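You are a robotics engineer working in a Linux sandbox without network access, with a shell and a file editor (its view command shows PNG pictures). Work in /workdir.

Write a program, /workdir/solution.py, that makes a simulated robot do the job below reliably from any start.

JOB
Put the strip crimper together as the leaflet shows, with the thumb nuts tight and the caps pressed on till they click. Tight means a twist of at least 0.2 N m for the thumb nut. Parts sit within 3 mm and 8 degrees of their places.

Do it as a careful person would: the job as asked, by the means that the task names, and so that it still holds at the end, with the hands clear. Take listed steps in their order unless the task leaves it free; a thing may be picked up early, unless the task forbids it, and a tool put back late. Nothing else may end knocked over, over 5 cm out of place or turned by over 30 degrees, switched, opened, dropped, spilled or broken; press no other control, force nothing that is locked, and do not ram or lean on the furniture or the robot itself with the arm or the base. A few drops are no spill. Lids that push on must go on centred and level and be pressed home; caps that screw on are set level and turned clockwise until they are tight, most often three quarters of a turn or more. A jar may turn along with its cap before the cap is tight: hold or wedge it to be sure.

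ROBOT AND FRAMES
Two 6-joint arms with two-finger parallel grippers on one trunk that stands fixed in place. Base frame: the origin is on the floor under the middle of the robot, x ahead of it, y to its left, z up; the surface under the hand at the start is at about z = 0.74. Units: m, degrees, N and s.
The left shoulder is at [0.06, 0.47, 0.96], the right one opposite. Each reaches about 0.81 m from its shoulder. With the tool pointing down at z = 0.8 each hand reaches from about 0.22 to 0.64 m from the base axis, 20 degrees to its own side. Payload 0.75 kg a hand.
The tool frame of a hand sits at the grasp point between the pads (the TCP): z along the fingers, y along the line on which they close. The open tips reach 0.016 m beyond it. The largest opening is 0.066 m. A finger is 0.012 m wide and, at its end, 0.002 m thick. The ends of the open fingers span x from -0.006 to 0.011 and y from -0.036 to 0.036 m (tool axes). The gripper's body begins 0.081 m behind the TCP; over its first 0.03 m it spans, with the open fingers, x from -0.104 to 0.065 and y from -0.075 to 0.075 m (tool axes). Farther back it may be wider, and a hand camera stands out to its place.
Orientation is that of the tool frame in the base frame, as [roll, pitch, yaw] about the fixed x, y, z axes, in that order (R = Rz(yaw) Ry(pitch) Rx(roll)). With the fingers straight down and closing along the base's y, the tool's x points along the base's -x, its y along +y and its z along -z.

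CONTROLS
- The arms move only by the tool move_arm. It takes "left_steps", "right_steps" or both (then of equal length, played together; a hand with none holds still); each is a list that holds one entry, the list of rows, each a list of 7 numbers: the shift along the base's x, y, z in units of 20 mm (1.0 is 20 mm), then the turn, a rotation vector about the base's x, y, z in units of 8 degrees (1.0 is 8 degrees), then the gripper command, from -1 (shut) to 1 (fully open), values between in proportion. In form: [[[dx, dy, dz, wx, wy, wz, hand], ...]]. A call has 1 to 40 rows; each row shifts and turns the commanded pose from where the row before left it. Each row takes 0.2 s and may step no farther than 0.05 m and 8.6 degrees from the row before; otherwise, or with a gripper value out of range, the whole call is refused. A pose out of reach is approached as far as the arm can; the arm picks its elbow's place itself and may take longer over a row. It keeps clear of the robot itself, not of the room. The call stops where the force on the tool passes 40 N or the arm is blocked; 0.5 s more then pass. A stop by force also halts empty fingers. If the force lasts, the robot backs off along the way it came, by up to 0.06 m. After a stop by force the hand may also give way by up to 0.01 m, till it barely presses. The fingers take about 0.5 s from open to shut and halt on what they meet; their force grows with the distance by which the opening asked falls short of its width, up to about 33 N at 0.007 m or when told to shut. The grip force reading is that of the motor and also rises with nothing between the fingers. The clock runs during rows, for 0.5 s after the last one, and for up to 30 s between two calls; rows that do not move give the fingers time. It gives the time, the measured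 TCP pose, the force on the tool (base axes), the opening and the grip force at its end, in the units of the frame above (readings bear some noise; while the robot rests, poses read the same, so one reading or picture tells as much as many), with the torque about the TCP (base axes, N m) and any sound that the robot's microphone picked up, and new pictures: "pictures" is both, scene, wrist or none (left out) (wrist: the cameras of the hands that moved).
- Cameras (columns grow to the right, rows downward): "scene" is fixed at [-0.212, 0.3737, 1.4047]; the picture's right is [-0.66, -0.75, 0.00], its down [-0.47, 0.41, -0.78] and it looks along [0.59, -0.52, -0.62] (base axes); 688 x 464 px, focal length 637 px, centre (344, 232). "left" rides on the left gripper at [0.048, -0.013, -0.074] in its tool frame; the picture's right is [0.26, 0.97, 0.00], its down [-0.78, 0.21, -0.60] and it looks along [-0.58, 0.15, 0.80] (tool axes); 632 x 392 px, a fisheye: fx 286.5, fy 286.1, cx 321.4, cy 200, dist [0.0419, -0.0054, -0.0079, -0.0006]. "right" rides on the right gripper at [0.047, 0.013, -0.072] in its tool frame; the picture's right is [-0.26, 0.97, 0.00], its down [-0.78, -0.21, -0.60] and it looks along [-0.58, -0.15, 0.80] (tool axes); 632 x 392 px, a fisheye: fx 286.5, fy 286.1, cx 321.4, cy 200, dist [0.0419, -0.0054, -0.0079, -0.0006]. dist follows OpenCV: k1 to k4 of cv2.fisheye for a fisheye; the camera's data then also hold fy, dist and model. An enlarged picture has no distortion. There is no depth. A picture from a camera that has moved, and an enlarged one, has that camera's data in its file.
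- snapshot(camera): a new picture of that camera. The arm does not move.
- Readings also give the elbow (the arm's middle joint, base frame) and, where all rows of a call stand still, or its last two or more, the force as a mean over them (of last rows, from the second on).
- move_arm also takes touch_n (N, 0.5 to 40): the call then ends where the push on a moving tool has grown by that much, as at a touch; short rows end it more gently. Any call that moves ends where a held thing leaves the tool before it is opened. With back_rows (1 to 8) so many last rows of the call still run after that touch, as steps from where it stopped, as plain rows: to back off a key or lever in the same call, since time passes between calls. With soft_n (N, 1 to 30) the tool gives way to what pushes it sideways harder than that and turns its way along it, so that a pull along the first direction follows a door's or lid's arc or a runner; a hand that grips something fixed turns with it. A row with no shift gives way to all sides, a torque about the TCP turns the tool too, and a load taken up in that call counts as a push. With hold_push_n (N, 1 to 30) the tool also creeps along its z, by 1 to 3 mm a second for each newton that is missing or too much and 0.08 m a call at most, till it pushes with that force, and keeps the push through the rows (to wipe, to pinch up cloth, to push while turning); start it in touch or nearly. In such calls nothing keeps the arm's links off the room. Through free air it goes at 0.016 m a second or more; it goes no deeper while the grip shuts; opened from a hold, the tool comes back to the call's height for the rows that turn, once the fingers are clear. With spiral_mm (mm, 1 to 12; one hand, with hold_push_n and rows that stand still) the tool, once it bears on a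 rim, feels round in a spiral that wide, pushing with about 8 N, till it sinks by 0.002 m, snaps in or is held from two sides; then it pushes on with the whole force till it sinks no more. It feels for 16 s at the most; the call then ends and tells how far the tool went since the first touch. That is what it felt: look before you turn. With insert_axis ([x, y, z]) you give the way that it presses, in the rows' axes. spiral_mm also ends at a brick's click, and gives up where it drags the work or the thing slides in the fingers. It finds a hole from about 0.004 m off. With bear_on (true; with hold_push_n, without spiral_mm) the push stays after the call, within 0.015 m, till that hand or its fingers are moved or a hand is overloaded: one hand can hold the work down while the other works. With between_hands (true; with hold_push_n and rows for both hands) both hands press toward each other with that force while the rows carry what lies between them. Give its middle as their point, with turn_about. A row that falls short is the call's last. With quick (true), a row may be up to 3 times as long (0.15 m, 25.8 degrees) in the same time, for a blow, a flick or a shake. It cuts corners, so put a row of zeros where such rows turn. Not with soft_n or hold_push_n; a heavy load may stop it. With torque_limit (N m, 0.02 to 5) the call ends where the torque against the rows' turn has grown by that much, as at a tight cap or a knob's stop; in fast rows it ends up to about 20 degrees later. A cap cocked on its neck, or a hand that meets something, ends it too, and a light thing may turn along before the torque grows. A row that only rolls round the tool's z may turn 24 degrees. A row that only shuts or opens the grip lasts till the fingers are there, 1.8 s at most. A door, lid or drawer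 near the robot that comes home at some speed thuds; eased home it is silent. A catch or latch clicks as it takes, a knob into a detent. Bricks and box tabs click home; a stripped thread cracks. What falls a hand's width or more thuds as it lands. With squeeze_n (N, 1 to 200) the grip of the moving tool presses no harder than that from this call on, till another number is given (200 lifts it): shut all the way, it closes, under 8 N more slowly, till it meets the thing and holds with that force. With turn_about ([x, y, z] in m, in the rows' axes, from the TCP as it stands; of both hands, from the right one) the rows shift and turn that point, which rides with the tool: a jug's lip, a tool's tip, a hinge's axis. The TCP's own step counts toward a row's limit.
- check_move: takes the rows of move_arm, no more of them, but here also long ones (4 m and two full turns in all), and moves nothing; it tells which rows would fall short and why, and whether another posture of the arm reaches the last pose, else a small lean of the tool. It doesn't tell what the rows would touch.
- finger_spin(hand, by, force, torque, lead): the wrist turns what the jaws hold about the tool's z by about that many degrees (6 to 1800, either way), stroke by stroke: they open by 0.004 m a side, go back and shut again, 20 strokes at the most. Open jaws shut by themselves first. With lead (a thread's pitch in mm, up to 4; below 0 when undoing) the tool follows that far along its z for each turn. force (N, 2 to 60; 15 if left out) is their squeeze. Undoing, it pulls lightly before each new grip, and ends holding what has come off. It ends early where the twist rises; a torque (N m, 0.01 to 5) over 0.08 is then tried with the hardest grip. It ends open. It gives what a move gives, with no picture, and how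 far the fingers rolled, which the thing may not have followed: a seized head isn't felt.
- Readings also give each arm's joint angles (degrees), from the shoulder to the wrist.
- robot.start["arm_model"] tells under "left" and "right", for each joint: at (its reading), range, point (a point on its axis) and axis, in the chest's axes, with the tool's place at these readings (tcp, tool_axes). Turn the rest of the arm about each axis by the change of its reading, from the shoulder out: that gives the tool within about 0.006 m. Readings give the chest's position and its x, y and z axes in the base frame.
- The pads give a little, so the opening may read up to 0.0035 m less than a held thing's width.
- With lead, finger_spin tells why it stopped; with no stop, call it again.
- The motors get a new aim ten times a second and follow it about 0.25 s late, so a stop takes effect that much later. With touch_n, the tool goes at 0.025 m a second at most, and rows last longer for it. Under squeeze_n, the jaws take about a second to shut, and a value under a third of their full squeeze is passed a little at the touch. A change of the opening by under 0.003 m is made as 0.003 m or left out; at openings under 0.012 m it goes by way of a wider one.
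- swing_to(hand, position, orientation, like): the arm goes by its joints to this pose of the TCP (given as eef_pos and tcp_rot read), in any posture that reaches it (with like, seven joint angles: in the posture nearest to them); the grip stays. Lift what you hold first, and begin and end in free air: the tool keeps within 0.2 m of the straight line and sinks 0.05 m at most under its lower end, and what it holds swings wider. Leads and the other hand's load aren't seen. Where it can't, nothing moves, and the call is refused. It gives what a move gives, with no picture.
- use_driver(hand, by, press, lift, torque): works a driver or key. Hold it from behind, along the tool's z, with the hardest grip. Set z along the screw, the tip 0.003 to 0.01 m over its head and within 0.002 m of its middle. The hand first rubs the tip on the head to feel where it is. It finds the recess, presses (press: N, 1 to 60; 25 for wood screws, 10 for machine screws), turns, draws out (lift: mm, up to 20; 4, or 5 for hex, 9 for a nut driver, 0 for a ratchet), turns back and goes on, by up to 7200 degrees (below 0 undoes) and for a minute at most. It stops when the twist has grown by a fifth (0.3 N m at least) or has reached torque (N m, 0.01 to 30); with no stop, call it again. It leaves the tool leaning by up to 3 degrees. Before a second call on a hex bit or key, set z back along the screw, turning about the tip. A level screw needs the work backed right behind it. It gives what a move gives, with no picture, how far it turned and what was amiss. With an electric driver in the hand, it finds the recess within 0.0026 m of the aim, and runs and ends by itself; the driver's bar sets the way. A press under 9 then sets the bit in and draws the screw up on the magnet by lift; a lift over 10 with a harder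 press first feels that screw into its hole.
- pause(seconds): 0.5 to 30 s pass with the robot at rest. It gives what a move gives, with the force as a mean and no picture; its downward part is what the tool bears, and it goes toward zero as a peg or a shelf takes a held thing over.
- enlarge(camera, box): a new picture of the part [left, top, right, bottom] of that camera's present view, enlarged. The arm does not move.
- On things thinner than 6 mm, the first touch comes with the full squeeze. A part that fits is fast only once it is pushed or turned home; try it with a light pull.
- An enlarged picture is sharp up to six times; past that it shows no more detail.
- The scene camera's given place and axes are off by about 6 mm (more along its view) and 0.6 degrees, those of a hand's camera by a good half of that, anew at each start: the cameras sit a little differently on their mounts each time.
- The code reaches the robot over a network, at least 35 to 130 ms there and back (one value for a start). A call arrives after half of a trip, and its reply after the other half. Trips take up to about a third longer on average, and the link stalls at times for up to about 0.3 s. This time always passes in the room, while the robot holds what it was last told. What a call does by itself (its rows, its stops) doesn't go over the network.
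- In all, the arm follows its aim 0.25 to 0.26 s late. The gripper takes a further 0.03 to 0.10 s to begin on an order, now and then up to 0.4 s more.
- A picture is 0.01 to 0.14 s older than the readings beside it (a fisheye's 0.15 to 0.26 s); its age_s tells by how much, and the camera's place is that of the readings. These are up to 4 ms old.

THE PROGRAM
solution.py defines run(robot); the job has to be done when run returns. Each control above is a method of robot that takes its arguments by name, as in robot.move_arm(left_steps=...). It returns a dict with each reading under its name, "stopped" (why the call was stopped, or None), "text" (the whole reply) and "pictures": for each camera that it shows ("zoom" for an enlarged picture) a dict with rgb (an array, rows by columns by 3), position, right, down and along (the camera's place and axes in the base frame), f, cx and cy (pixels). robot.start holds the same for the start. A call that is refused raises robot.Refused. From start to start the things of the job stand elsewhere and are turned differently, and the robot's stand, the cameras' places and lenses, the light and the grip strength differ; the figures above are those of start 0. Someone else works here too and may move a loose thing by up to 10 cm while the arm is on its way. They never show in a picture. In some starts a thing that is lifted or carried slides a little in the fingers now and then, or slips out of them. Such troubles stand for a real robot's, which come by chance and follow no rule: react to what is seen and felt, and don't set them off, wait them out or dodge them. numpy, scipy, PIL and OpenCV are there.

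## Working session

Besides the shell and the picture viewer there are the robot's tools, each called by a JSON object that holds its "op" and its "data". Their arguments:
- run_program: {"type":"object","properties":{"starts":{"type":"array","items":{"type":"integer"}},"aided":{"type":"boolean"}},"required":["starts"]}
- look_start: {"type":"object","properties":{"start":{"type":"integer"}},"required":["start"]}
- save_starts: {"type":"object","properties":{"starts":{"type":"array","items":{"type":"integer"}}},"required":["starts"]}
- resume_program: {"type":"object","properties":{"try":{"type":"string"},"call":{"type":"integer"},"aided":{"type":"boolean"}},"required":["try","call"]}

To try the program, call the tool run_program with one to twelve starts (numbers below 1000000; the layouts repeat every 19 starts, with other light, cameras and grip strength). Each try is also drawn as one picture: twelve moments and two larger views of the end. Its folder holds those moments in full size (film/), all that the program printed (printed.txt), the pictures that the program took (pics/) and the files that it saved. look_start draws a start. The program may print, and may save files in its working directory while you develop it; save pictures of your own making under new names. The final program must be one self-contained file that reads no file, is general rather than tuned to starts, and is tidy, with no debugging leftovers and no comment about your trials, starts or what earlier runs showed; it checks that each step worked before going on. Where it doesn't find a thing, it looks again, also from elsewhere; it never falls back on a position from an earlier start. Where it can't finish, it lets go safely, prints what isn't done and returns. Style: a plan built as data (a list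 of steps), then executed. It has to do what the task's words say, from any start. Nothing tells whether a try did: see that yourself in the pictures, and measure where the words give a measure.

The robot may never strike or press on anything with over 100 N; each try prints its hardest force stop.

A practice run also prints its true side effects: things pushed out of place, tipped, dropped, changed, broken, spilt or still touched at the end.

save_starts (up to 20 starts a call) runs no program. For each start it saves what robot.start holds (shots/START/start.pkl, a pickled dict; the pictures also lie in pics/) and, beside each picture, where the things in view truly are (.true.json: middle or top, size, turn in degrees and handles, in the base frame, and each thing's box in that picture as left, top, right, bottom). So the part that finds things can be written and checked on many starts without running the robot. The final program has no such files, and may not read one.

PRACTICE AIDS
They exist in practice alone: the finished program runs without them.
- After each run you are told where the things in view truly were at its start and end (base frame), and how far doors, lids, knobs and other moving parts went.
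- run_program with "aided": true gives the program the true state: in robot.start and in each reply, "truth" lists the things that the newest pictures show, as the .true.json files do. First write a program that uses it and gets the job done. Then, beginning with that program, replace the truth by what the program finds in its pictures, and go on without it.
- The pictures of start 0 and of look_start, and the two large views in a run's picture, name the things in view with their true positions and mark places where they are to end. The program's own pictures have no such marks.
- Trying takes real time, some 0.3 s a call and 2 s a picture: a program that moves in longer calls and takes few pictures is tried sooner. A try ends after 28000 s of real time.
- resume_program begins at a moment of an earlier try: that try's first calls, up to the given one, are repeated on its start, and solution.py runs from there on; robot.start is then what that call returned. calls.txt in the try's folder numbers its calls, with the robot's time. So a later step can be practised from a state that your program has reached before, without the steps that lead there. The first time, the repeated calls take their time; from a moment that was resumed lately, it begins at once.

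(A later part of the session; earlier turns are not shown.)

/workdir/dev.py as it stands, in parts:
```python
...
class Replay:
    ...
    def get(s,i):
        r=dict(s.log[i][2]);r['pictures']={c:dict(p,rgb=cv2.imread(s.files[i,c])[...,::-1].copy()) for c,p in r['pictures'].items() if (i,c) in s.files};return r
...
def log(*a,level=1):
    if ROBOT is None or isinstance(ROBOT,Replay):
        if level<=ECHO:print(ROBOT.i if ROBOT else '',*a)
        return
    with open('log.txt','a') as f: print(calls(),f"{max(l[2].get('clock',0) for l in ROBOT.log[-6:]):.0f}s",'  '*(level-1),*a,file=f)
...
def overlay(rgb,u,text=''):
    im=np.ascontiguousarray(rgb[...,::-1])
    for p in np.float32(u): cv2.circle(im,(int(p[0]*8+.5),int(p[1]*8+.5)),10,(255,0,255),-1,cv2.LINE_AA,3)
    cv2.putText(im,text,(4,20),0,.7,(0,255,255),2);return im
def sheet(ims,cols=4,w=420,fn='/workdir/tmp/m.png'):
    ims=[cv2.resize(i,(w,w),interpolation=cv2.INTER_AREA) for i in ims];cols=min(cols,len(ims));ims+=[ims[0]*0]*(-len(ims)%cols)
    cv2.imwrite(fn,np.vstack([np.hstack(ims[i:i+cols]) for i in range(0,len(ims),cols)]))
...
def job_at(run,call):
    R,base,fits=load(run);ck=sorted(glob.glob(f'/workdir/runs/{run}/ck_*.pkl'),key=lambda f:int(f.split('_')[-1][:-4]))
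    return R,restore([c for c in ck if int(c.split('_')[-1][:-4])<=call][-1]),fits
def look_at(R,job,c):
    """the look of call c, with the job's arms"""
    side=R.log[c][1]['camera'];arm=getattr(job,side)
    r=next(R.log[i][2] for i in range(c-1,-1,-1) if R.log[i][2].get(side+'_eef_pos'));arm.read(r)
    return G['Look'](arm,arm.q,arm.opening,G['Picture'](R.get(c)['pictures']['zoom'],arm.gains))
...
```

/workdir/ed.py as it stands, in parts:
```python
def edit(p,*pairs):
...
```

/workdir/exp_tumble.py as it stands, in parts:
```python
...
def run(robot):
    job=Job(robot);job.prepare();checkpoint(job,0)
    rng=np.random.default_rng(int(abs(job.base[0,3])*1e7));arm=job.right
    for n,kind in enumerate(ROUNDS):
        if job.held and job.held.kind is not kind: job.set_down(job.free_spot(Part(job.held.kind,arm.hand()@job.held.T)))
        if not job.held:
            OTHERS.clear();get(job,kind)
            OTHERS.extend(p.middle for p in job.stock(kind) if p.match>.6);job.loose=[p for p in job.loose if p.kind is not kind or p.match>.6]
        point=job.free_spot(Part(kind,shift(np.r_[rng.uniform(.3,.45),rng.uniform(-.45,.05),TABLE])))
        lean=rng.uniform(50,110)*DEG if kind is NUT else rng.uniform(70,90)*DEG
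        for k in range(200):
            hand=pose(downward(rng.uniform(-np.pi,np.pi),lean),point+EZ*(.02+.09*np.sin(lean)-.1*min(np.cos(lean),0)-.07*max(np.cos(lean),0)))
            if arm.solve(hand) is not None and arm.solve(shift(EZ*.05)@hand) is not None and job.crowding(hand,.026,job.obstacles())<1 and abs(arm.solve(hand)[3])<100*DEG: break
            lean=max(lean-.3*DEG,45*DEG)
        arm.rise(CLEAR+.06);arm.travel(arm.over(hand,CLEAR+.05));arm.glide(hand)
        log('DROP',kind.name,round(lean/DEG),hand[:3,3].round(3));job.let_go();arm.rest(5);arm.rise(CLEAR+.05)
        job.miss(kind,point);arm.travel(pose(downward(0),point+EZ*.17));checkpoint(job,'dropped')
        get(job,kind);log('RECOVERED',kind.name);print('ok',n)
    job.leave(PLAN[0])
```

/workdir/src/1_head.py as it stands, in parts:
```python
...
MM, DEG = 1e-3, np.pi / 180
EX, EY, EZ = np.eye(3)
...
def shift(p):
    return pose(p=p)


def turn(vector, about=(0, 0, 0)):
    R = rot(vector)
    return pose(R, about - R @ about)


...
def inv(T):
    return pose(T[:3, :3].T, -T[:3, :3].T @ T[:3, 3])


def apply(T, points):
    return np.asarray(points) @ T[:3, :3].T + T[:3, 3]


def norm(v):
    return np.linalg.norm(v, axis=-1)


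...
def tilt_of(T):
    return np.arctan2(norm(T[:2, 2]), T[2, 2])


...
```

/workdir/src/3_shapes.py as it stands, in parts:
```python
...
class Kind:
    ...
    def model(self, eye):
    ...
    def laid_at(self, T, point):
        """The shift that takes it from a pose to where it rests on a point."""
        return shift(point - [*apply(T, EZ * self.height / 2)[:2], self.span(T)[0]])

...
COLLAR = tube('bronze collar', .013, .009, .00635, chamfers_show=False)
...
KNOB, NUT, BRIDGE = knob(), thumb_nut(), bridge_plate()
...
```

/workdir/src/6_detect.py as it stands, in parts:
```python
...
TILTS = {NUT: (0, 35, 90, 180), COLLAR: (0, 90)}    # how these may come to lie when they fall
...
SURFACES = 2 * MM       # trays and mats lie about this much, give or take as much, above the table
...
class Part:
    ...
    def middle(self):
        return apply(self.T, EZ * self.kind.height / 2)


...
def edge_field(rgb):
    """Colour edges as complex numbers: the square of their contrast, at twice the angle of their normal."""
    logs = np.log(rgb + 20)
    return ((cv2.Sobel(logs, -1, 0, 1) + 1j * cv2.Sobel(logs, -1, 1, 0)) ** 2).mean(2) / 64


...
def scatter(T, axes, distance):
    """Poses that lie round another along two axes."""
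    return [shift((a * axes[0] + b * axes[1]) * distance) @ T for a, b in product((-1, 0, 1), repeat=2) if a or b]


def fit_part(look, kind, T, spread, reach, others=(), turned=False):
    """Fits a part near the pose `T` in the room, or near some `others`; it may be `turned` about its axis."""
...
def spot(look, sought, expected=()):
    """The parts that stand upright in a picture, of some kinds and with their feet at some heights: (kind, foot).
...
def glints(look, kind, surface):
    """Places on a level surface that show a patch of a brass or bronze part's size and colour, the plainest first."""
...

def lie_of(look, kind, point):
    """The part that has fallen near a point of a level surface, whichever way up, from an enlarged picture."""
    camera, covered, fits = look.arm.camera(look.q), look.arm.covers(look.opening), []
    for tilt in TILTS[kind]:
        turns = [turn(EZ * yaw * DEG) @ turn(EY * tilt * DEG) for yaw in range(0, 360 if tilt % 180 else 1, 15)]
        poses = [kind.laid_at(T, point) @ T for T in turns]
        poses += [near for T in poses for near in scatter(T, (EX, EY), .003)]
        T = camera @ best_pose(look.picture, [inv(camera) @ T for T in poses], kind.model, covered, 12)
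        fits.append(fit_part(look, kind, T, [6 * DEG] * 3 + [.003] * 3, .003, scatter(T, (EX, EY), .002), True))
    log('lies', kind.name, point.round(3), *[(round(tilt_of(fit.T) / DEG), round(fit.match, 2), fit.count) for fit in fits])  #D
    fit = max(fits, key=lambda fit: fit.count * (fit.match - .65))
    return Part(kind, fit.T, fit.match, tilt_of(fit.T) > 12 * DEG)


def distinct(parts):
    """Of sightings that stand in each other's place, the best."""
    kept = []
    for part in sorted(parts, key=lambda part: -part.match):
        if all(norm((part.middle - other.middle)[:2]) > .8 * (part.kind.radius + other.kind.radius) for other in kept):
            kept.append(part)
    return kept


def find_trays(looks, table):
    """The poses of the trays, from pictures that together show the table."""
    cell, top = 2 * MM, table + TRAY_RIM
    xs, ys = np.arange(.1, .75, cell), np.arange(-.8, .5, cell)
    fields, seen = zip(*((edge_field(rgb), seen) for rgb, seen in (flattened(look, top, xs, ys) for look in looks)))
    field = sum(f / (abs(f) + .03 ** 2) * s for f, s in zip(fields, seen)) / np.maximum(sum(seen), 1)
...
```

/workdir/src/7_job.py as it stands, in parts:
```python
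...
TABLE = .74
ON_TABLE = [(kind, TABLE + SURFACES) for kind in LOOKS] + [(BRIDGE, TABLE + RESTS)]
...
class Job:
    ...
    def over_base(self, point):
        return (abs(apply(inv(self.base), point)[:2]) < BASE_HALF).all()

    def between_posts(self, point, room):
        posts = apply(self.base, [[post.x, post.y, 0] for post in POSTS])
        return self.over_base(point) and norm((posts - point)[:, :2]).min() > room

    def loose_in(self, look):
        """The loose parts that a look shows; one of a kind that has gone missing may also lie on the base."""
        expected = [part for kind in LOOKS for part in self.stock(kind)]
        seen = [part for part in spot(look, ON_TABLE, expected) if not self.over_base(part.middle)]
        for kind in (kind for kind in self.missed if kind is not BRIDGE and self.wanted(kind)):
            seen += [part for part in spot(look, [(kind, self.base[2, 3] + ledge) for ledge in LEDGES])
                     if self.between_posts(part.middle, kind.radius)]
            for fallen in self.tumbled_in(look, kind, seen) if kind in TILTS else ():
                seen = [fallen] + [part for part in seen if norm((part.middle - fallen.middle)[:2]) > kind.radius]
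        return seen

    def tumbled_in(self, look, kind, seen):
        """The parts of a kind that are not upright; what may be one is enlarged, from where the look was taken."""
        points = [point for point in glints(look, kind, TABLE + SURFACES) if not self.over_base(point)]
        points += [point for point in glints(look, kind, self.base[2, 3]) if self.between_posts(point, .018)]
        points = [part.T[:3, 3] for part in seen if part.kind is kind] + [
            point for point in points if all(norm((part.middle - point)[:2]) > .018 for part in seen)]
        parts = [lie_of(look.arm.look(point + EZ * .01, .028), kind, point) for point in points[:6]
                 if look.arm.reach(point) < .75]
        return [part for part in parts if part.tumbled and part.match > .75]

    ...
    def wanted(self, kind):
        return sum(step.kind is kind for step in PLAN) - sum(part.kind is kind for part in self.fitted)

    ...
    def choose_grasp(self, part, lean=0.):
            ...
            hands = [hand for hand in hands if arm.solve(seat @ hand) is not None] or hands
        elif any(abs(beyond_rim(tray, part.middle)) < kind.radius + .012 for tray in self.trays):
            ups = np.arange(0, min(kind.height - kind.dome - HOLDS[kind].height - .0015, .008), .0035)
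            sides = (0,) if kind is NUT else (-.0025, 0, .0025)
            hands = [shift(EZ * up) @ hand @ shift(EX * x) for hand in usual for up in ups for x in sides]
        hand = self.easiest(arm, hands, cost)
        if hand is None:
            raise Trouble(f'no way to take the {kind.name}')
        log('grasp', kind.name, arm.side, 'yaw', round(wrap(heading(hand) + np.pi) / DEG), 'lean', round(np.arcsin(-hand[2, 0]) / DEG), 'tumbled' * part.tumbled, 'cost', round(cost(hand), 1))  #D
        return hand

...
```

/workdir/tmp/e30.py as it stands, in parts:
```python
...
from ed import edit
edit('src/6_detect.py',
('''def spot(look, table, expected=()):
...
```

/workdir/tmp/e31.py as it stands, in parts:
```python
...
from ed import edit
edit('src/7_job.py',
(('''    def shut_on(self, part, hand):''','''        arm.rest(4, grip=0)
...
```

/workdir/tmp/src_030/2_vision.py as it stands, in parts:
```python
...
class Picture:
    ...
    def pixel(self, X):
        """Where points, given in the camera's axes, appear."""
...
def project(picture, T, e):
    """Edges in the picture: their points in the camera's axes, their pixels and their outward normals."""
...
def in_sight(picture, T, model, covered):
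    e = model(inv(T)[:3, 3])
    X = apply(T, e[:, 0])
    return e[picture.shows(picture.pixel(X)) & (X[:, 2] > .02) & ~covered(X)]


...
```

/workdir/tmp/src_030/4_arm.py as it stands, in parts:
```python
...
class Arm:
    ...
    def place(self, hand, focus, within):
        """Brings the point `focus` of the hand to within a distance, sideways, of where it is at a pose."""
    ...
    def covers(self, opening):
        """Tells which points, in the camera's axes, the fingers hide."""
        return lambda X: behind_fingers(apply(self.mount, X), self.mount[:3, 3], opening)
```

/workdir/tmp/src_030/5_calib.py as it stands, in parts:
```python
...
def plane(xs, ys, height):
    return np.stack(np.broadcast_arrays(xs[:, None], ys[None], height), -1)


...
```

View /workdir/tmp/m.png

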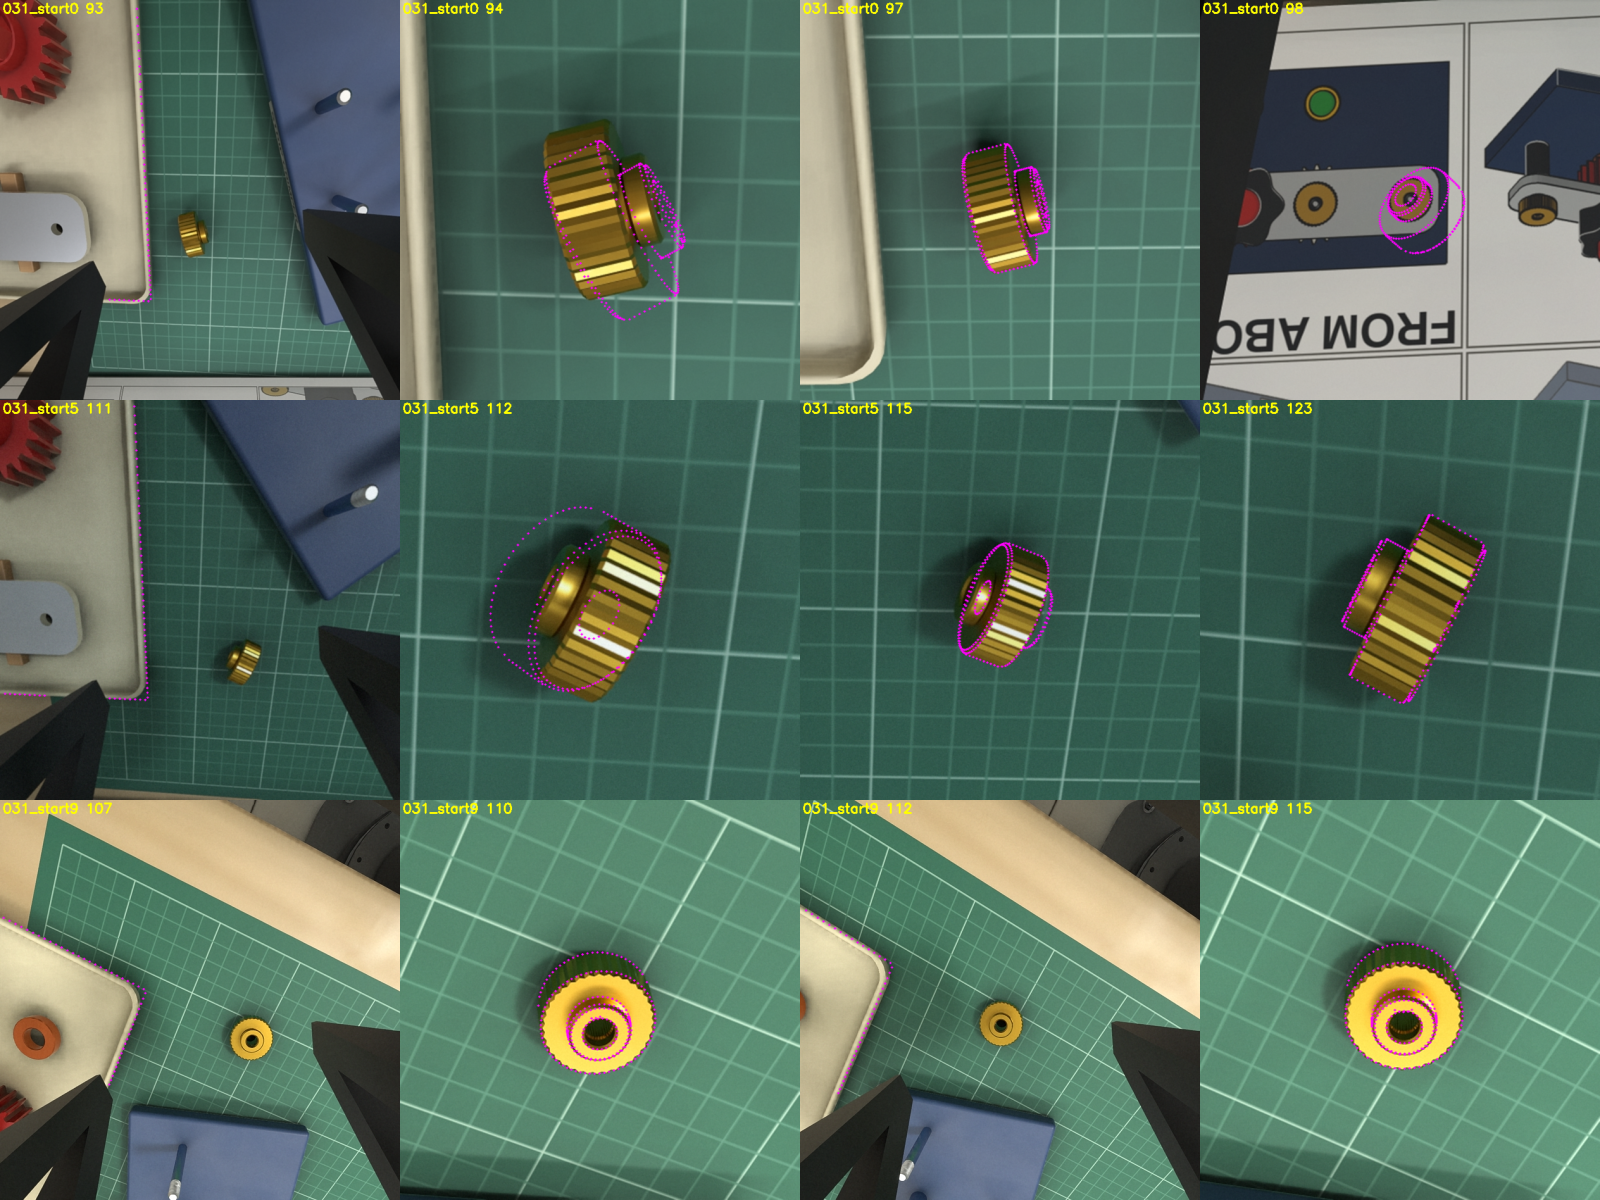

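```bash
cd /workdir && python3 - <<'E'
from ed import edit
edit('src/6_detect.py',
(("def lie_of(look","def distinct(parts):"), '''def lie_of(look, kind, point):
    """The part that has fallen near a point of a level surface, whichever way up, from an enlarged picture."""
    picture, camera, covered = look.picture, inv(look.arm.camera(look.q)), look.arm.covers(look.opening)
    pixels = picture.focal[0] / norm(apply(camera, point))
    field = edge_field(cv2.GaussianBlur(picture.smooth, (0, 0), .25 * MM * pixels))
    field = np.pad(field / (abs(field) + (.04 / MM / pixels) ** 2), 1)
    shifts = plane(*[np.arange(-.009, .0091, .0006)] * 2, 0).reshape(-1, 3)
    moves = picture.pixel(apply(camera, point + shifts)) - picture.pixel(apply(camera, point))

    def best_place(tilt, yaw):
        T = turn(EZ * yaw * DEG) @ turn(EY * tilt * DEG)
        T = kind.laid_at(T, point) @ T
        _, u, n = project(picture, camera @ T, in_sight(picture, camera @ T, kind.model, covered))
        at = np.int32(u + moves[:, None] + 1.5).clip(0, picture.size + 1)
        scores = (field[at[..., 1], at[..., 0]] * (n @ [1j, 1]).conj() ** 2).real.sum(1) / (len(n) + 1)
        return scores.max(), shift(shifts[scores.argmax()]) @ T

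    fits = []
    for tilt in TILTS[kind]:
        for yaws in np.arange(0, 360, 6).reshape(4, -1) if tilt % 180 else [[0]]:
            T = max((best_place(tilt, yaw) for yaw in yaws), key=lambda place: place[0])[1]
            fits.append(fit_part(look, kind, T, [6 * DEG] * 3 + [.003] * 3, .0015, turned=True))
    log('lies', kind.name, point.round(3), *[f'{tilt_of(fit.T) / DEG:.0f}:{fit.match:.2f}x{fit.count}' for fit in fits])  #D
    fit = max(fits, key=lambda fit: fit.count * (fit.match - .65))
    return Part(kind, fit.T, fit.match, bool(tilt_of(fit.T) > 12 * DEG))


'''))
E
cat > tmp/chk24.py <<'E'
"""lie_of again on the pictures of a run: chk24.py RUN[:calls] ..."""
import sys;sys.path.insert(0,'/workdir')
import dev,numpy as np,time,re
ims=[];dev.ECHO=1
for a in sys.argv[1:]:
    name,*cs=a.split(':');R,job,fits=dev.job_at(name,10**6);G=dev.G;globals().update(G)
    for l in open(f'/workdir/runs/{name}/log.txt'):
        m=re.match(r'(\d+) \S+ +lies (thumb nut|bronze collar) \[(.*?)\]',l)
        if not m or cs and m.group(1) not in cs[0].split(','): continue
        c=int(m.group(1));kind=NUT if 'nut' in m.group(2) else COLLAR;p=np.array(m.group(3).split(),float)
        look=dev.look_at(R,job,c);t=time.time();print(name,c,end=' ');part=lie_of(look,kind,p)
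        cam=look.arm.camera(look.q);u=look.picture.pixel(apply(inv(cam)@part.T,kind.model((inv(part.T)@cam)[:3,3])[:,0]))
        ims.append(dev.overlay(R.get(c)['pictures']['zoom']['rgb'],u,f'{name[9:]} {c} {part.match:.2f} {tilt_of(part.T)/DEG:.0f} {time.time()-t:.1f}s'))
dev.sheet(ims,6,266)
E
python3 tmp/chk24.py 031_start0 031_start5 031_start9; python3 - <<'E'
import dev,numpy as np
R,job,fits=dev.job_at('031_start9',107);globals().update(dev.G)
for c in 107,112:
    look=dev.look_at(R,job,c);print([(p.kind.name,p.middle.round(3),round(p.match,2)) for p in spot(look,ON_TABLE)],glints(look,NUT,TABLE+SURFACES))
E
```

```text
031_start0 94 0 lies thumb nut [ 0.464 -0.374  0.742] 2:0.38x205 36:0.37x200 36:0.37x204 35:0.33x202 36:0.36x199 86:0.42x289 91:0.73x326 92:0.35x277 91:0.91x291 175:0.37x253
031_start0 97 0 lies thumb nut [ 0.464 -0.374  0.742] 2:0.32x202 38:0.42x252 32:0.36x207 35:0.43x207 34:0.37x244 90:0.36x282 93:0.58x303 89:0.41x245 90:0.69x294 177:0.38x249
031_start0 98 0 lies thumb nut [ 0.654 -0.454  0.742] 2:0.32x231 37:0.42x346 34:0.22x200 34:0.33x200 37:0.38x344 88:0.38x285 92:0.32x200 92:0.30x244 89:0.33x255 178:0.28x287
031_start0 99 0 lies thumb nut [ 0.626 -0.362  0.742] 1:0.30x220 36:0.33x307 35:0.34x207 38:0.34x220 35:0.39x286 91:0.36x255 90:0.45x346 95:0.26x346 90:0.43x344 179:0.31x286
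031_start0 100 0 lies thumb nut [ 0.621 -0.378  0.742] 3:0.30x220 36:0.40x294 35:0.36x220 37:0.33x206 35:0.38x287 91:0.43x314 90:0.60x346 93:0.30x314 89:0.41x332 176:0.34x285
031_start0 101 0 lies thumb nut [ 0.662 -0.415  0.742] 1:0.37x220 36:0.34x344 36:0.28x207 34:0.29x206 36:0.42x336 92:0.29x251 89:0.29x200 86:0.25x200 91:0.33x260 174:0.34x289
031_start0 102 0 lies thumb nut [ 0.675 -0.373  0.742] 3:0.39x220 35:0.40x344 35:0.29x206 36:0.24x200 35:0.37x344 87:0.39x255 93:0.53x344 90:0.46x294 88:0.40x249 178:0.45x290
031_start5 67 0 lies thumb nut [0.467 0.072 0.742] 0:1.00x199 37:0.50x255 33:0.55x204 35:0.54x205 35:0.52x256 88:0.51x286 91:0.55x231 90:0.46x232 88:0.61x284 180:0.58x248
031_start5 68 0 lies thumb nut [0.375 0.113 0.742] 0:1.00x205 33:0.58x199 30:0.70x205 31:0.58x204 34:0.46x200 90:0.56x294 90:0.45x267 90:0.49x327 87:0.44x291 179:0.55x252
031_start5 88 0 lies thumb nut [0.335 0.035 0.743] 0:1.00x188 36:0.36x243 32:0.39x169 31:0.49x184 36:0.41x188 90:0.27x262 90:0.44x271 86:0.33x221 90:0.43x302 177:0.36x244
031_start5 89 0 lies thumb nut [0.28  0.033 0.742] 0:1.00x206 35:0.39x220 32:0.38x204 33:0.54x205 31:0.42x203 89:0.45x288 89:0.44x298 91:0.38x267 92:0.48x302 179:0.47x254
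031_start5 112 0 lies thumb nut [ 0.469 -0.329  0.742] 0:0.54x205 38:0.61x200 36:0.48x202 36:0.52x205 34:0.42x200 90:0.96x288 90:0.59x265 90:0.47x264 89:0.52x286 175:0.46x253
031_start5 115 0 lies thumb nut [ 0.47  -0.329  0.742] 1:0.45x201 35:0.42x252 35:0.44x198 35:0.47x206 37:0.47x246 90:0.93x287 91:0.49x245 90:0.77x260 91:0.50x285 178:0.47x251
031_start5 116 0 lies thumb nut [ 0.665 -0.376  0.742] 5:0.25x234 35:0.52x344 34:0.37x238 36:0.27x232 35:0.43x344 90:0.41x254 90:0.26x200 86:0.44x200 90:0.39x256 175:0.37x285
031_start5 117 0 lies thumb nut [ 0.666 -0.346  0.742] 2:0.34x231 35:0.42x344 35:0.30x231 32:0.34x200 35:0.41x347 90:0.42x285 89:0.64x344 92:0.29x200 89:0.42x255 173:0.43x286
031_start5 118 0 lies thumb nut [ 0.668 -0.429  0.742] 4:0.41x233 35:0.47x344 33:0.33x205 35:0.29x232 35:0.47x344 89:0.40x257 89:0.31x200 92:0.38x291 86:0.35x257 174:0.39x286
031_start5 119 0 lies thumb nut [ 0.63  -0.276  0.742] 2:0.38x220 35:0.41x312 33:0.43x200 35:0.38x200 35:0.48x298 90:0.50x288 89:0.45x344 90:0.47x256 94:0.43x338 179:0.33x289
031_start5 120 0 lies thumb nut [ 0.637 -0.257  0.742] 0:0.39x220 35:0.40x311 34:0.42x200 35:0.40x205 36:0.48x287 88:0.42x285 89:0.45x354 91:0.43x251 90:0.39x346 180:0.38x287
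031_start5 123 0 lies thumb nut [ 0.469 -0.33   0.742] 2:0.48x204 36:0.48x199 35:0.48x204 35:0.49x203 36:0.44x200 91:1.00x291 91:0.60x271 90:0.75x328 88:0.50x291 176:0.48x250
031_start9 88 0 lies thumb nut [ 0.291 -0.306  0.74 ] 0:1.00x205 29:0.35x202 30:0.58x206 28:0.56x205 34:0.46x199 92:0.38x295 91:0.33x279 95:0.50x308 91:0.35x310 180:0.46x252
031_start9 110 0 lies thumb nut [ 0.285 -0.264  0.738] 0:0.99x202 34:0.41x234 38:0.43x199 34:0.41x205 39:0.48x199 90:0.28x286 90:0.41x312 89:0.40x236 89:0.42x342 180:0.99x250
031_start9 115 0 lies thumb nut [ 0.285 -0.264  0.737] 2:0.72x202 37:0.32x244 35:0.45x202 34:0.38x206 41:0.54x200 92:0.34x286 90:0.35x256 88:0.39x245 90:0.41x346 179:0.94x253
[('bronze collar', array([ 0.338, -0.385,  0.748]), np.float32(0.89)), ('guide roller', array([ 0.282, -0.267,  0.757]), np.float32(0.61))] [array([ 0.2846, -0.2654,  0.742 ])]
[('guide roller', array([ 0.282, -0.264,  0.757]), np.float32(0.65))] [array([ 0.2841, -0.2637,  0.742 ])]
```

View /workdir/tmp/m.png

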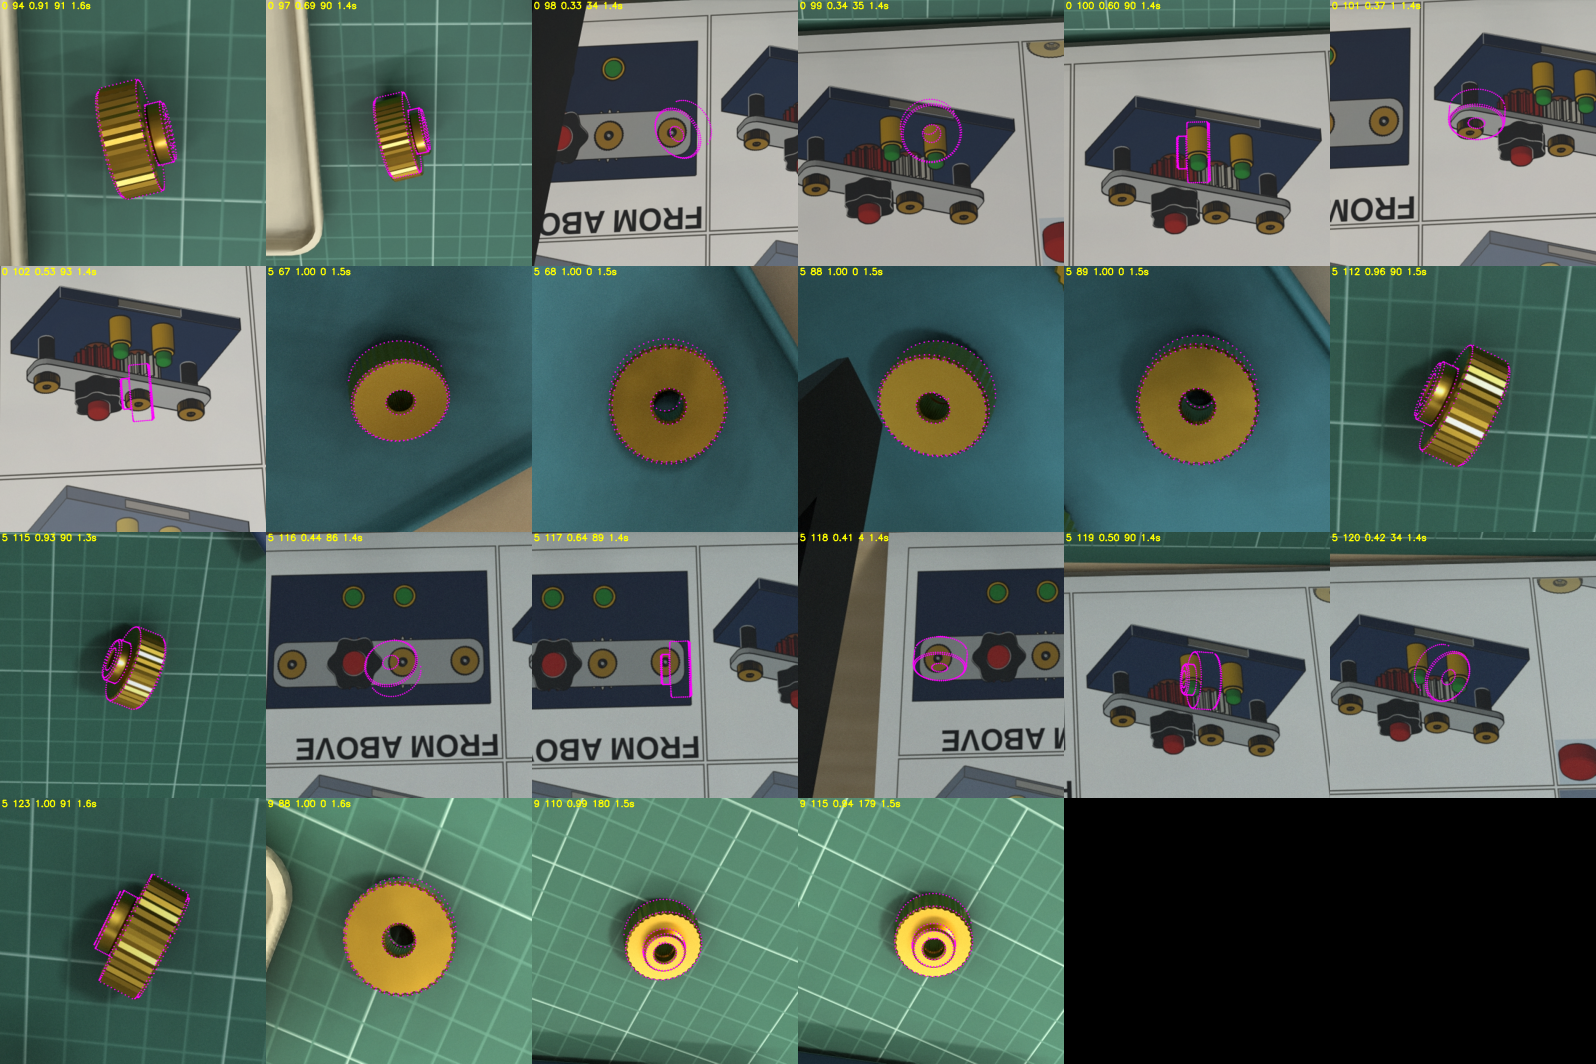

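```bash
cd /workdir && python3 - <<'E'
from ed import edit
edit('src/6_detect.py',
(("    fits = []\n    for tilt in TILTS","def distinct(parts):"), '''    fits, spread = [], [6 * DEG] * 3 + [.003] * 3
    for tilt in TILTS[kind]:
        for yaws in np.arange(0, 360, 6).reshape(4, -1) if tilt % 180 else [[0]]:
            T = max((best_place(tilt, yaw) for yaw in yaws), key=lambda place: place[0])[1]
            fits.append(fit_part(look, kind, T, spread, .0015, scatter(T, (EX, EY), .001), turned=True))
    log('lies', kind.name, point.round(3), *[f'{tilt_of(fit.T) / DEG:.0f}:{fit.match:.2f}' for fit in fits])  #D
    fit = max(fits, key=lambda fit: fit.match + .2 * (fit.T[2, 2] < -.9))   # a nut on its head also fits as upright
    return Part(kind, fit.T, fit.match, tilt_of(fit.T) > 12 * DEG)


'''))
edit('src/7_job.py',
("'tumbled' * part.tumbled","'tumbled' * int(part.tumbled)"),
("        seen = [part for part in spot(look, ON_TABLE, expected) if not self.over_base(part.middle)]",
 """        sought = [(kind, foot) for kind, foot in ON_TABLE if self.wanted(kind)] or ON_TABLE
        seen = [part for part in spot(look, sought, expected) if not self.over_base(part.middle)]"""),
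(("        points = [point for point in glints(look, kind, TABLE + SURFACES)","        return [part for part in parts if part.tumbled"),
'''        points = [point for point in glints(look, kind, TABLE + SURFACES) if not self.over_base(point)]
        points += [point for point in glints(look, kind, self.base[2, 3]) if self.between_posts(point, .018)]
        feet = [part.T[:3, 3] for part in seen if part.kind is kind]
        points = feet + [point for point in points if all(norm(foot - point) > .015 for foot in feet)]
        leaflet = max(T[0, 3] for T in [self.base] + self.trays) + .17
        parts = [lie_of(look.arm.look(point + EZ * .01, .028), kind, point) for point in points if point[0] < leaflet]
'''))
E
python3 tmp/chk24.py 031_start0:94,97,100 031_start5:68,112,115,117 031_start9; sed -i 's/arm.rise(CLEAR+.06);arm.travel(arm.over(hand,CLEAR+.05));arm.glide(hand)/arm.rise(CLEAR+.06);arm.travel(arm.over(hand,CLEAR+.05));arm.glide(hand)/; s/ and abs(arm.solve(hand)\[3\])<100\*DEG/ and abs(arm.solve(hand)[3])<100*DEG and apply(hand,-EZ*.2)[0]>.27/' exp_tumble.py; python3 build.py "ROUNDS=[NUT,NUT,COLLAR]" exp_tumble.py && python3 lint.py
```

```text
031_start0 94 0 lies thumb nut [ 0.464 -0.374  0.742] 2:0.44 36:0.46 34:0.38 36:0.37 37:0.44 88:0.48 91:0.77 91:0.45 91:0.96 173:0.40
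031_start0 97 0 lies thumb nut [ 0.464 -0.374  0.742] 2:0.34 38:0.42 38:0.41 35:0.44 35:0.40 90:0.39 90:0.65 89:0.43 91:0.91 177:0.38
031_start0 100 0 lies thumb nut [ 0.621 -0.378  0.742] 3:0.30 37:0.39 37:0.41 35:0.40 34:0.46 91:0.43 90:0.65 90:0.38 90:0.42 175:0.38
031_start5 68 0 lies thumb nut [0.375 0.113 0.742] 0:1.00 30:0.62 30:0.70 29:0.74 39:0.56 90:0.56 92:0.54 90:0.56 85:0.49 176:0.63
031_start5 112 0 lies thumb nut [ 0.469 -0.329  0.742] 1:0.60 40:0.60 36:0.56 33:0.56 36:0.48 91:1.00 90:0.59 88:0.53 87:0.57 176:0.52
031_start5 115 0 lies thumb nut [ 0.47  -0.329  0.742] 2:0.46 36:0.44 38:0.52 35:0.47 37:0.52 90:0.93 91:0.54 90:0.81 90:0.57 178:0.49
031_start5 117 0 lies thumb nut [ 0.666 -0.346  0.742] 2:0.36 35:0.44 33:0.37 33:0.36 35:0.44 88:0.43 89:0.65 88:0.33 89:0.44 173:0.43
031_start9 88 0 lies thumb nut [ 0.291 -0.306  0.74 ] 0:1.00 28:0.40 28:0.63 28:0.60 35:0.48 89:0.38 96:0.64 96:0.64 91:0.38 180:0.46
031_start9 110 0 lies thumb nut [ 0.285 -0.264  0.738] 0:0.99 37:0.43 41:0.51 33:0.43 35:0.51 90:0.39 91:0.43 90:0.44 89:0.46 180:1.00
031_start9 115 0 lies thumb nut [ 0.285 -0.264  0.737] 0:0.95 37:0.40 43:0.55 33:0.42 41:0.54 92:0.37 88:0.39 88:0.39 90:0.41 179:0.96
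undefined kind in top
```

{"op": "run_program", "data": {"starts": [0,5,307,9]}}

```text
start 0: the program ran to its end; ended at 448 s after 260 calls; force stops 0; side effects: none; picture: runs/032_start0/film.png
truly, at the start (base frame, m): crimper base middle [0.406, -0.259, 0.784], turned 20.0 degrees; steel bush middle [0.455, -0.065, 0.761], turned -90.0 degrees; bronze collar middle [0.305, -0.065, 0.748], turned -90.0 degrees; spacer sleeve middle [0.348, 0.04, 0.761], turned -151.0 degrees; guide roller middle [0.344, 0.198, 0.755], turned 31.0 degrees; bronze collar middle [0.305, -0.445, 0.748], turned -90.0 degrees; spacer sleeve middle [0.305, -0.497, 0.761], turned -90.0 degrees; guide roller middle [0.271, -0.604, 0.759], turned -167.0 degrees; plain fluted roller middle [0.38, -0.055, 0.756], turned -90.0 degrees; driving roller middle [0.372, -0.455, 0.767], turned -90.0 degrees; bridge plate middle [0.46, -0.525, 0.756], turned -90.0 degrees; turning knob middle [0.365, -0.593, 0.754], turned -17.0 degrees; guide cap middle [0.261, 0.039, 0.75], turned -29.0 degrees; guide cap middle [0.313, -0.681, 0.746], turned 174.0 degrees; thumb nut middle [0.291, 0.193, 0.747], turned 144.0 degrees; thumb nut middle [0.401, 0.002, 0.751], turned -63.0 degrees
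truly, at the end (base frame, m): 
ok 0
ok 1
ok 2

start 5: the program ran to its end; ended at 1399 s after 784 calls; force stops 0; side effects: none; picture: runs/032_start5/film.png
truly, at the start (base frame, m): crimper base middle [0.324, -0.247, 0.784], turned -50.0 degrees; steel bush middle [0.455, -0.065, 0.761], turned -90.0 degrees; bronze collar middle [0.305, -0.065, 0.748], turned -90.0 degrees; spacer sleeve middle [0.348, 0.211, 0.757], turned -102.0 degrees; guide roller middle [0.41, 0.195, 0.755], turned 71.0 degrees; bronze collar middle [0.295, -0.441, 0.748], turned -89.0 degrees; spacer sleeve middle [0.296, -0.493, 0.761], turned -89.0 degrees; guide roller middle [0.318, -0.533, 0.759], turned 159.0 degrees; plain fluted roller middle [0.38, -0.055, 0.756], turned -90.0 degrees; driving roller middle [0.362, -0.449, 0.767], turned -89.0 degrees; bridge plate middle [0.451, -0.518, 0.756], turned -89.0 degrees; turning knob middle [0.391, -0.715, 0.75], turned -4.0 degrees; guide cap middle [0.388, 0.006, 0.75], turned -29.0 degrees; guide cap middle [0.408, -0.607, 0.75], turned -150.0 degrees; thumb nut middle [0.348, 0.033, 0.751], turned 112.0 degrees; thumb nut middle [0.373, 0.115, 0.751], turned -54.0 degrees
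truly, at the end (base frame, m): crimper base middle [0.324, -0.247, 0.784], turned -50.0 degrees; steel bush middle [0.455, -0.065, 0.761], turned -90.0 degrees; bronze collar middle [0.305, -0.065, 0.748], turned -90.0 degrees; spacer sleeve middle [0.348, 0.211, 0.757], turned -102.0 degrees; guide roller middle [0.41, 0.195, 0.755], turned 71.0 degrees; bronze collar middle [0.295, -0.441, 0.748], turned -89.0 degrees; spacer sleeve middle [0.296, -0.493, 0.761], turned -89.0 degrees; guide roller middle [0.318, -0.533, 0.759], turned 158.0 degrees; plain fluted roller middle [0.38, -0.055, 0.756], turned -90.0 degrees; driving roller middle [0.362, -0.45, 0.767], turned -89.0 degrees; bridge plate middle [0.451, -0.518, 0.756], turned -89.0 degrees; turning knob middle [0.391, -0.715, 0.75], turned -4.0 degrees; guide cap middle [0.388, 0.006, 0.75], turned -29.0 degrees; guide cap middle [0.408, -0.607, 0.75], turned -150.0 degrees; thumb nut middle [0.478, -0.156, 0.753], turned -90.0 degrees; thumb nut middle [0.373, 0.115, 0.751], turned -54.0 degrees
CRASH KeyError('gave up')

start 307: the program ran to its end; ended at 353 s after 216 calls; force stops 0; side effects: none; picture: runs/032_start307/film.png
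truly, at the start (base frame, m): crimper base middle [0.435, -0.255, 0.784], turned -56.0 degrees; bronze collar middle [0.405, -0.065, 0.748], turned -90.0 degrees; spacer sleeve middle [0.31, 0.035, 0.757], turned 145.0 degrees; guide roller middle [0.308, 0.079, 0.755], turned -166.0 degrees; bronze collar middle [0.405, -0.445, 0.748], turned -90.0 degrees; spacer sleeve middle [0.405, -0.497, 0.761], turned -90.0 degrees; guide roller middle [0.366, -0.596, 0.759], turned -15.0 degrees; plain fluted roller middle [0.48, -0.055, 0.756], turned -90.0 degrees; driving roller middle [0.472, -0.455, 0.767], turned -90.0 degrees; bridge plate middle [0.56, -0.525, 0.756], turned -90.0 degrees; turning knob middle [0.472, -0.535, 0.754], turned -90.0 degrees; guide cap middle [0.321, 0.18, 0.746], turned 46.0 degrees; guide cap middle [0.381, -0.541, 0.75], turned -36.0 degrees; thumb nut middle [0.419, 0.106, 0.751], turned 176.0 degrees; thumb nut middle [0.419, 0.045, 0.751], turned -7.0 degrees; thumb nut middle [0.561, 0.165, 0.747], turned 69.0 degrees
truly, at the end (base frame, m): crimper base middle [0.435, -0.255, 0.784], turned -56.0 degrees; bronze collar middle [0.405, -0.065, 0.748], turned -90.0 degrees; spacer sleeve middle [0.31, 0.035, 0.757], turned 145.0 degrees; guide roller middle [0.308, 0.079, 0.755], turned -166.0 degrees; bronze collar middle [0.326, -0.294, 0.744], turned 178.0 degrees; spacer sleeve middle [0.405, -0.497, 0.761], turned -90.0 degrees; guide roller middle [0.366, -0.596, 0.759], turned -15.0 degrees; plain fluted roller middle [0.48, -0.055, 0.756], turned -90.0 degrees; driving roller middle [0.472, -0.455, 0.767], turned -90.0 degrees; bridge plate middle [0.56, -0.525, 0.756], turned -90.0 degrees; turning knob middle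 [0.472, -0.535, 0.754], turned -90.0 degrees; guide cap middle [0.321, 0.18, 0.746], turned 46.0 degrees; guide cap middle [0.381, -0.541, 0.75], turned -36.0 degrees; thumb nut middle [0.419, 0.106, 0.751], turned 176.0 degrees; thumb nut middle [0.31, -0.136, 0.747], turned 106.0 degrees; thumb nut middle [0.561, 0.165, 0.747], turned 69.0 degrees
ok 0
ok 1
ok 2

start 9: the program ran to its end; ended at 1234 s after 669 calls; force stops 0; side effects: none; picture: runs/032_start9/film.png
truly, at the start (base frame, m): crimper base middle [0.439, -0.228, 0.784], turned -163.0 degrees; steel bush middle [0.494, -0.006, 0.761], turned -86.0 degrees; bronze collar middle [0.344, -0.017, 0.748], turned -86.0 degrees; spacer sleeve middle [0.377, 0.068, 0.761], turned 178.0 degrees; guide roller middle [0.364, 0.139, 0.759], turned 48.0 degrees; bronze collar middle [0.342, -0.383, 0.748], turned -92.0 degrees; spacer sleeve middle [0.34, -0.435, 0.761], turned -92.0 degrees; guide roller middle [0.462, -0.631, 0.755], turned -111.0 degrees; plain fluted roller middle [0.418, -0.001, 0.756], turned -86.0 degrees; driving roller middle [0.408, -0.395, 0.767], turned -92.0 degrees; bridge plate middle [0.493, -0.469, 0.756], turned -92.0 degrees; turning knob middle [0.34, -0.621, 0.75], turned -22.0 degrees; guide cap middle [0.314, 0.177, 0.75], turned -143.0 degrees; guide cap middle [0.352, -0.545, 0.75], turned -92.0 degrees; thumb nut middle [0.309, 0.107, 0.751], turned -137.0 degrees; thumb nut middle [0.429, 0.054, 0.751], turned 27.0 degrees
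truly, at the end (base frame, m): crimper base middle [0.439, -0.228, 0.784], turned -163.0 degrees; steel bush middle [0.494, -0.006, 0.761], turned -86.0 degrees; bronze collar middle [0.344, -0.017, 0.748], turned -86.0 degrees; spacer sleeve middle [0.377, 0.068, 0.761], turned 178.0 degrees; guide roller middle [0.364, 0.139, 0.759], turned 48.0 degrees; bronze collar middle [0.355, -0.132, 0.744], turned 33.0 degrees; spacer sleeve middle [0.34, -0.435, 0.761], turned -92.0 degrees; guide roller middle [0.462, -0.631, 0.755], turned -111.0 degrees; plain fluted roller middle [0.418, -0.001, 0.756], turned -86.0 degrees; driving roller middle [0.408, -0.395, 0.767], turned -92.0 degrees; bridge plate middle [0.493, -0.469, 0.756], turned -92.0 degrees; turning knob middle [0.34, -0.621, 0.75], turned -22.0 degrees; guide cap middle [0.314, 0.177, 0.75], turned -143.0 degrees; guide cap middle [0.352, -0.545, 0.75], turned -92.0 degrees; thumb nut middle [0.416, -0.112, 0.747], turned -74.0 degrees; thumb nut middle [0.429, 0.054, 0.751], turned 27.0 degrees
ok 0
ok 1
ok 2
```

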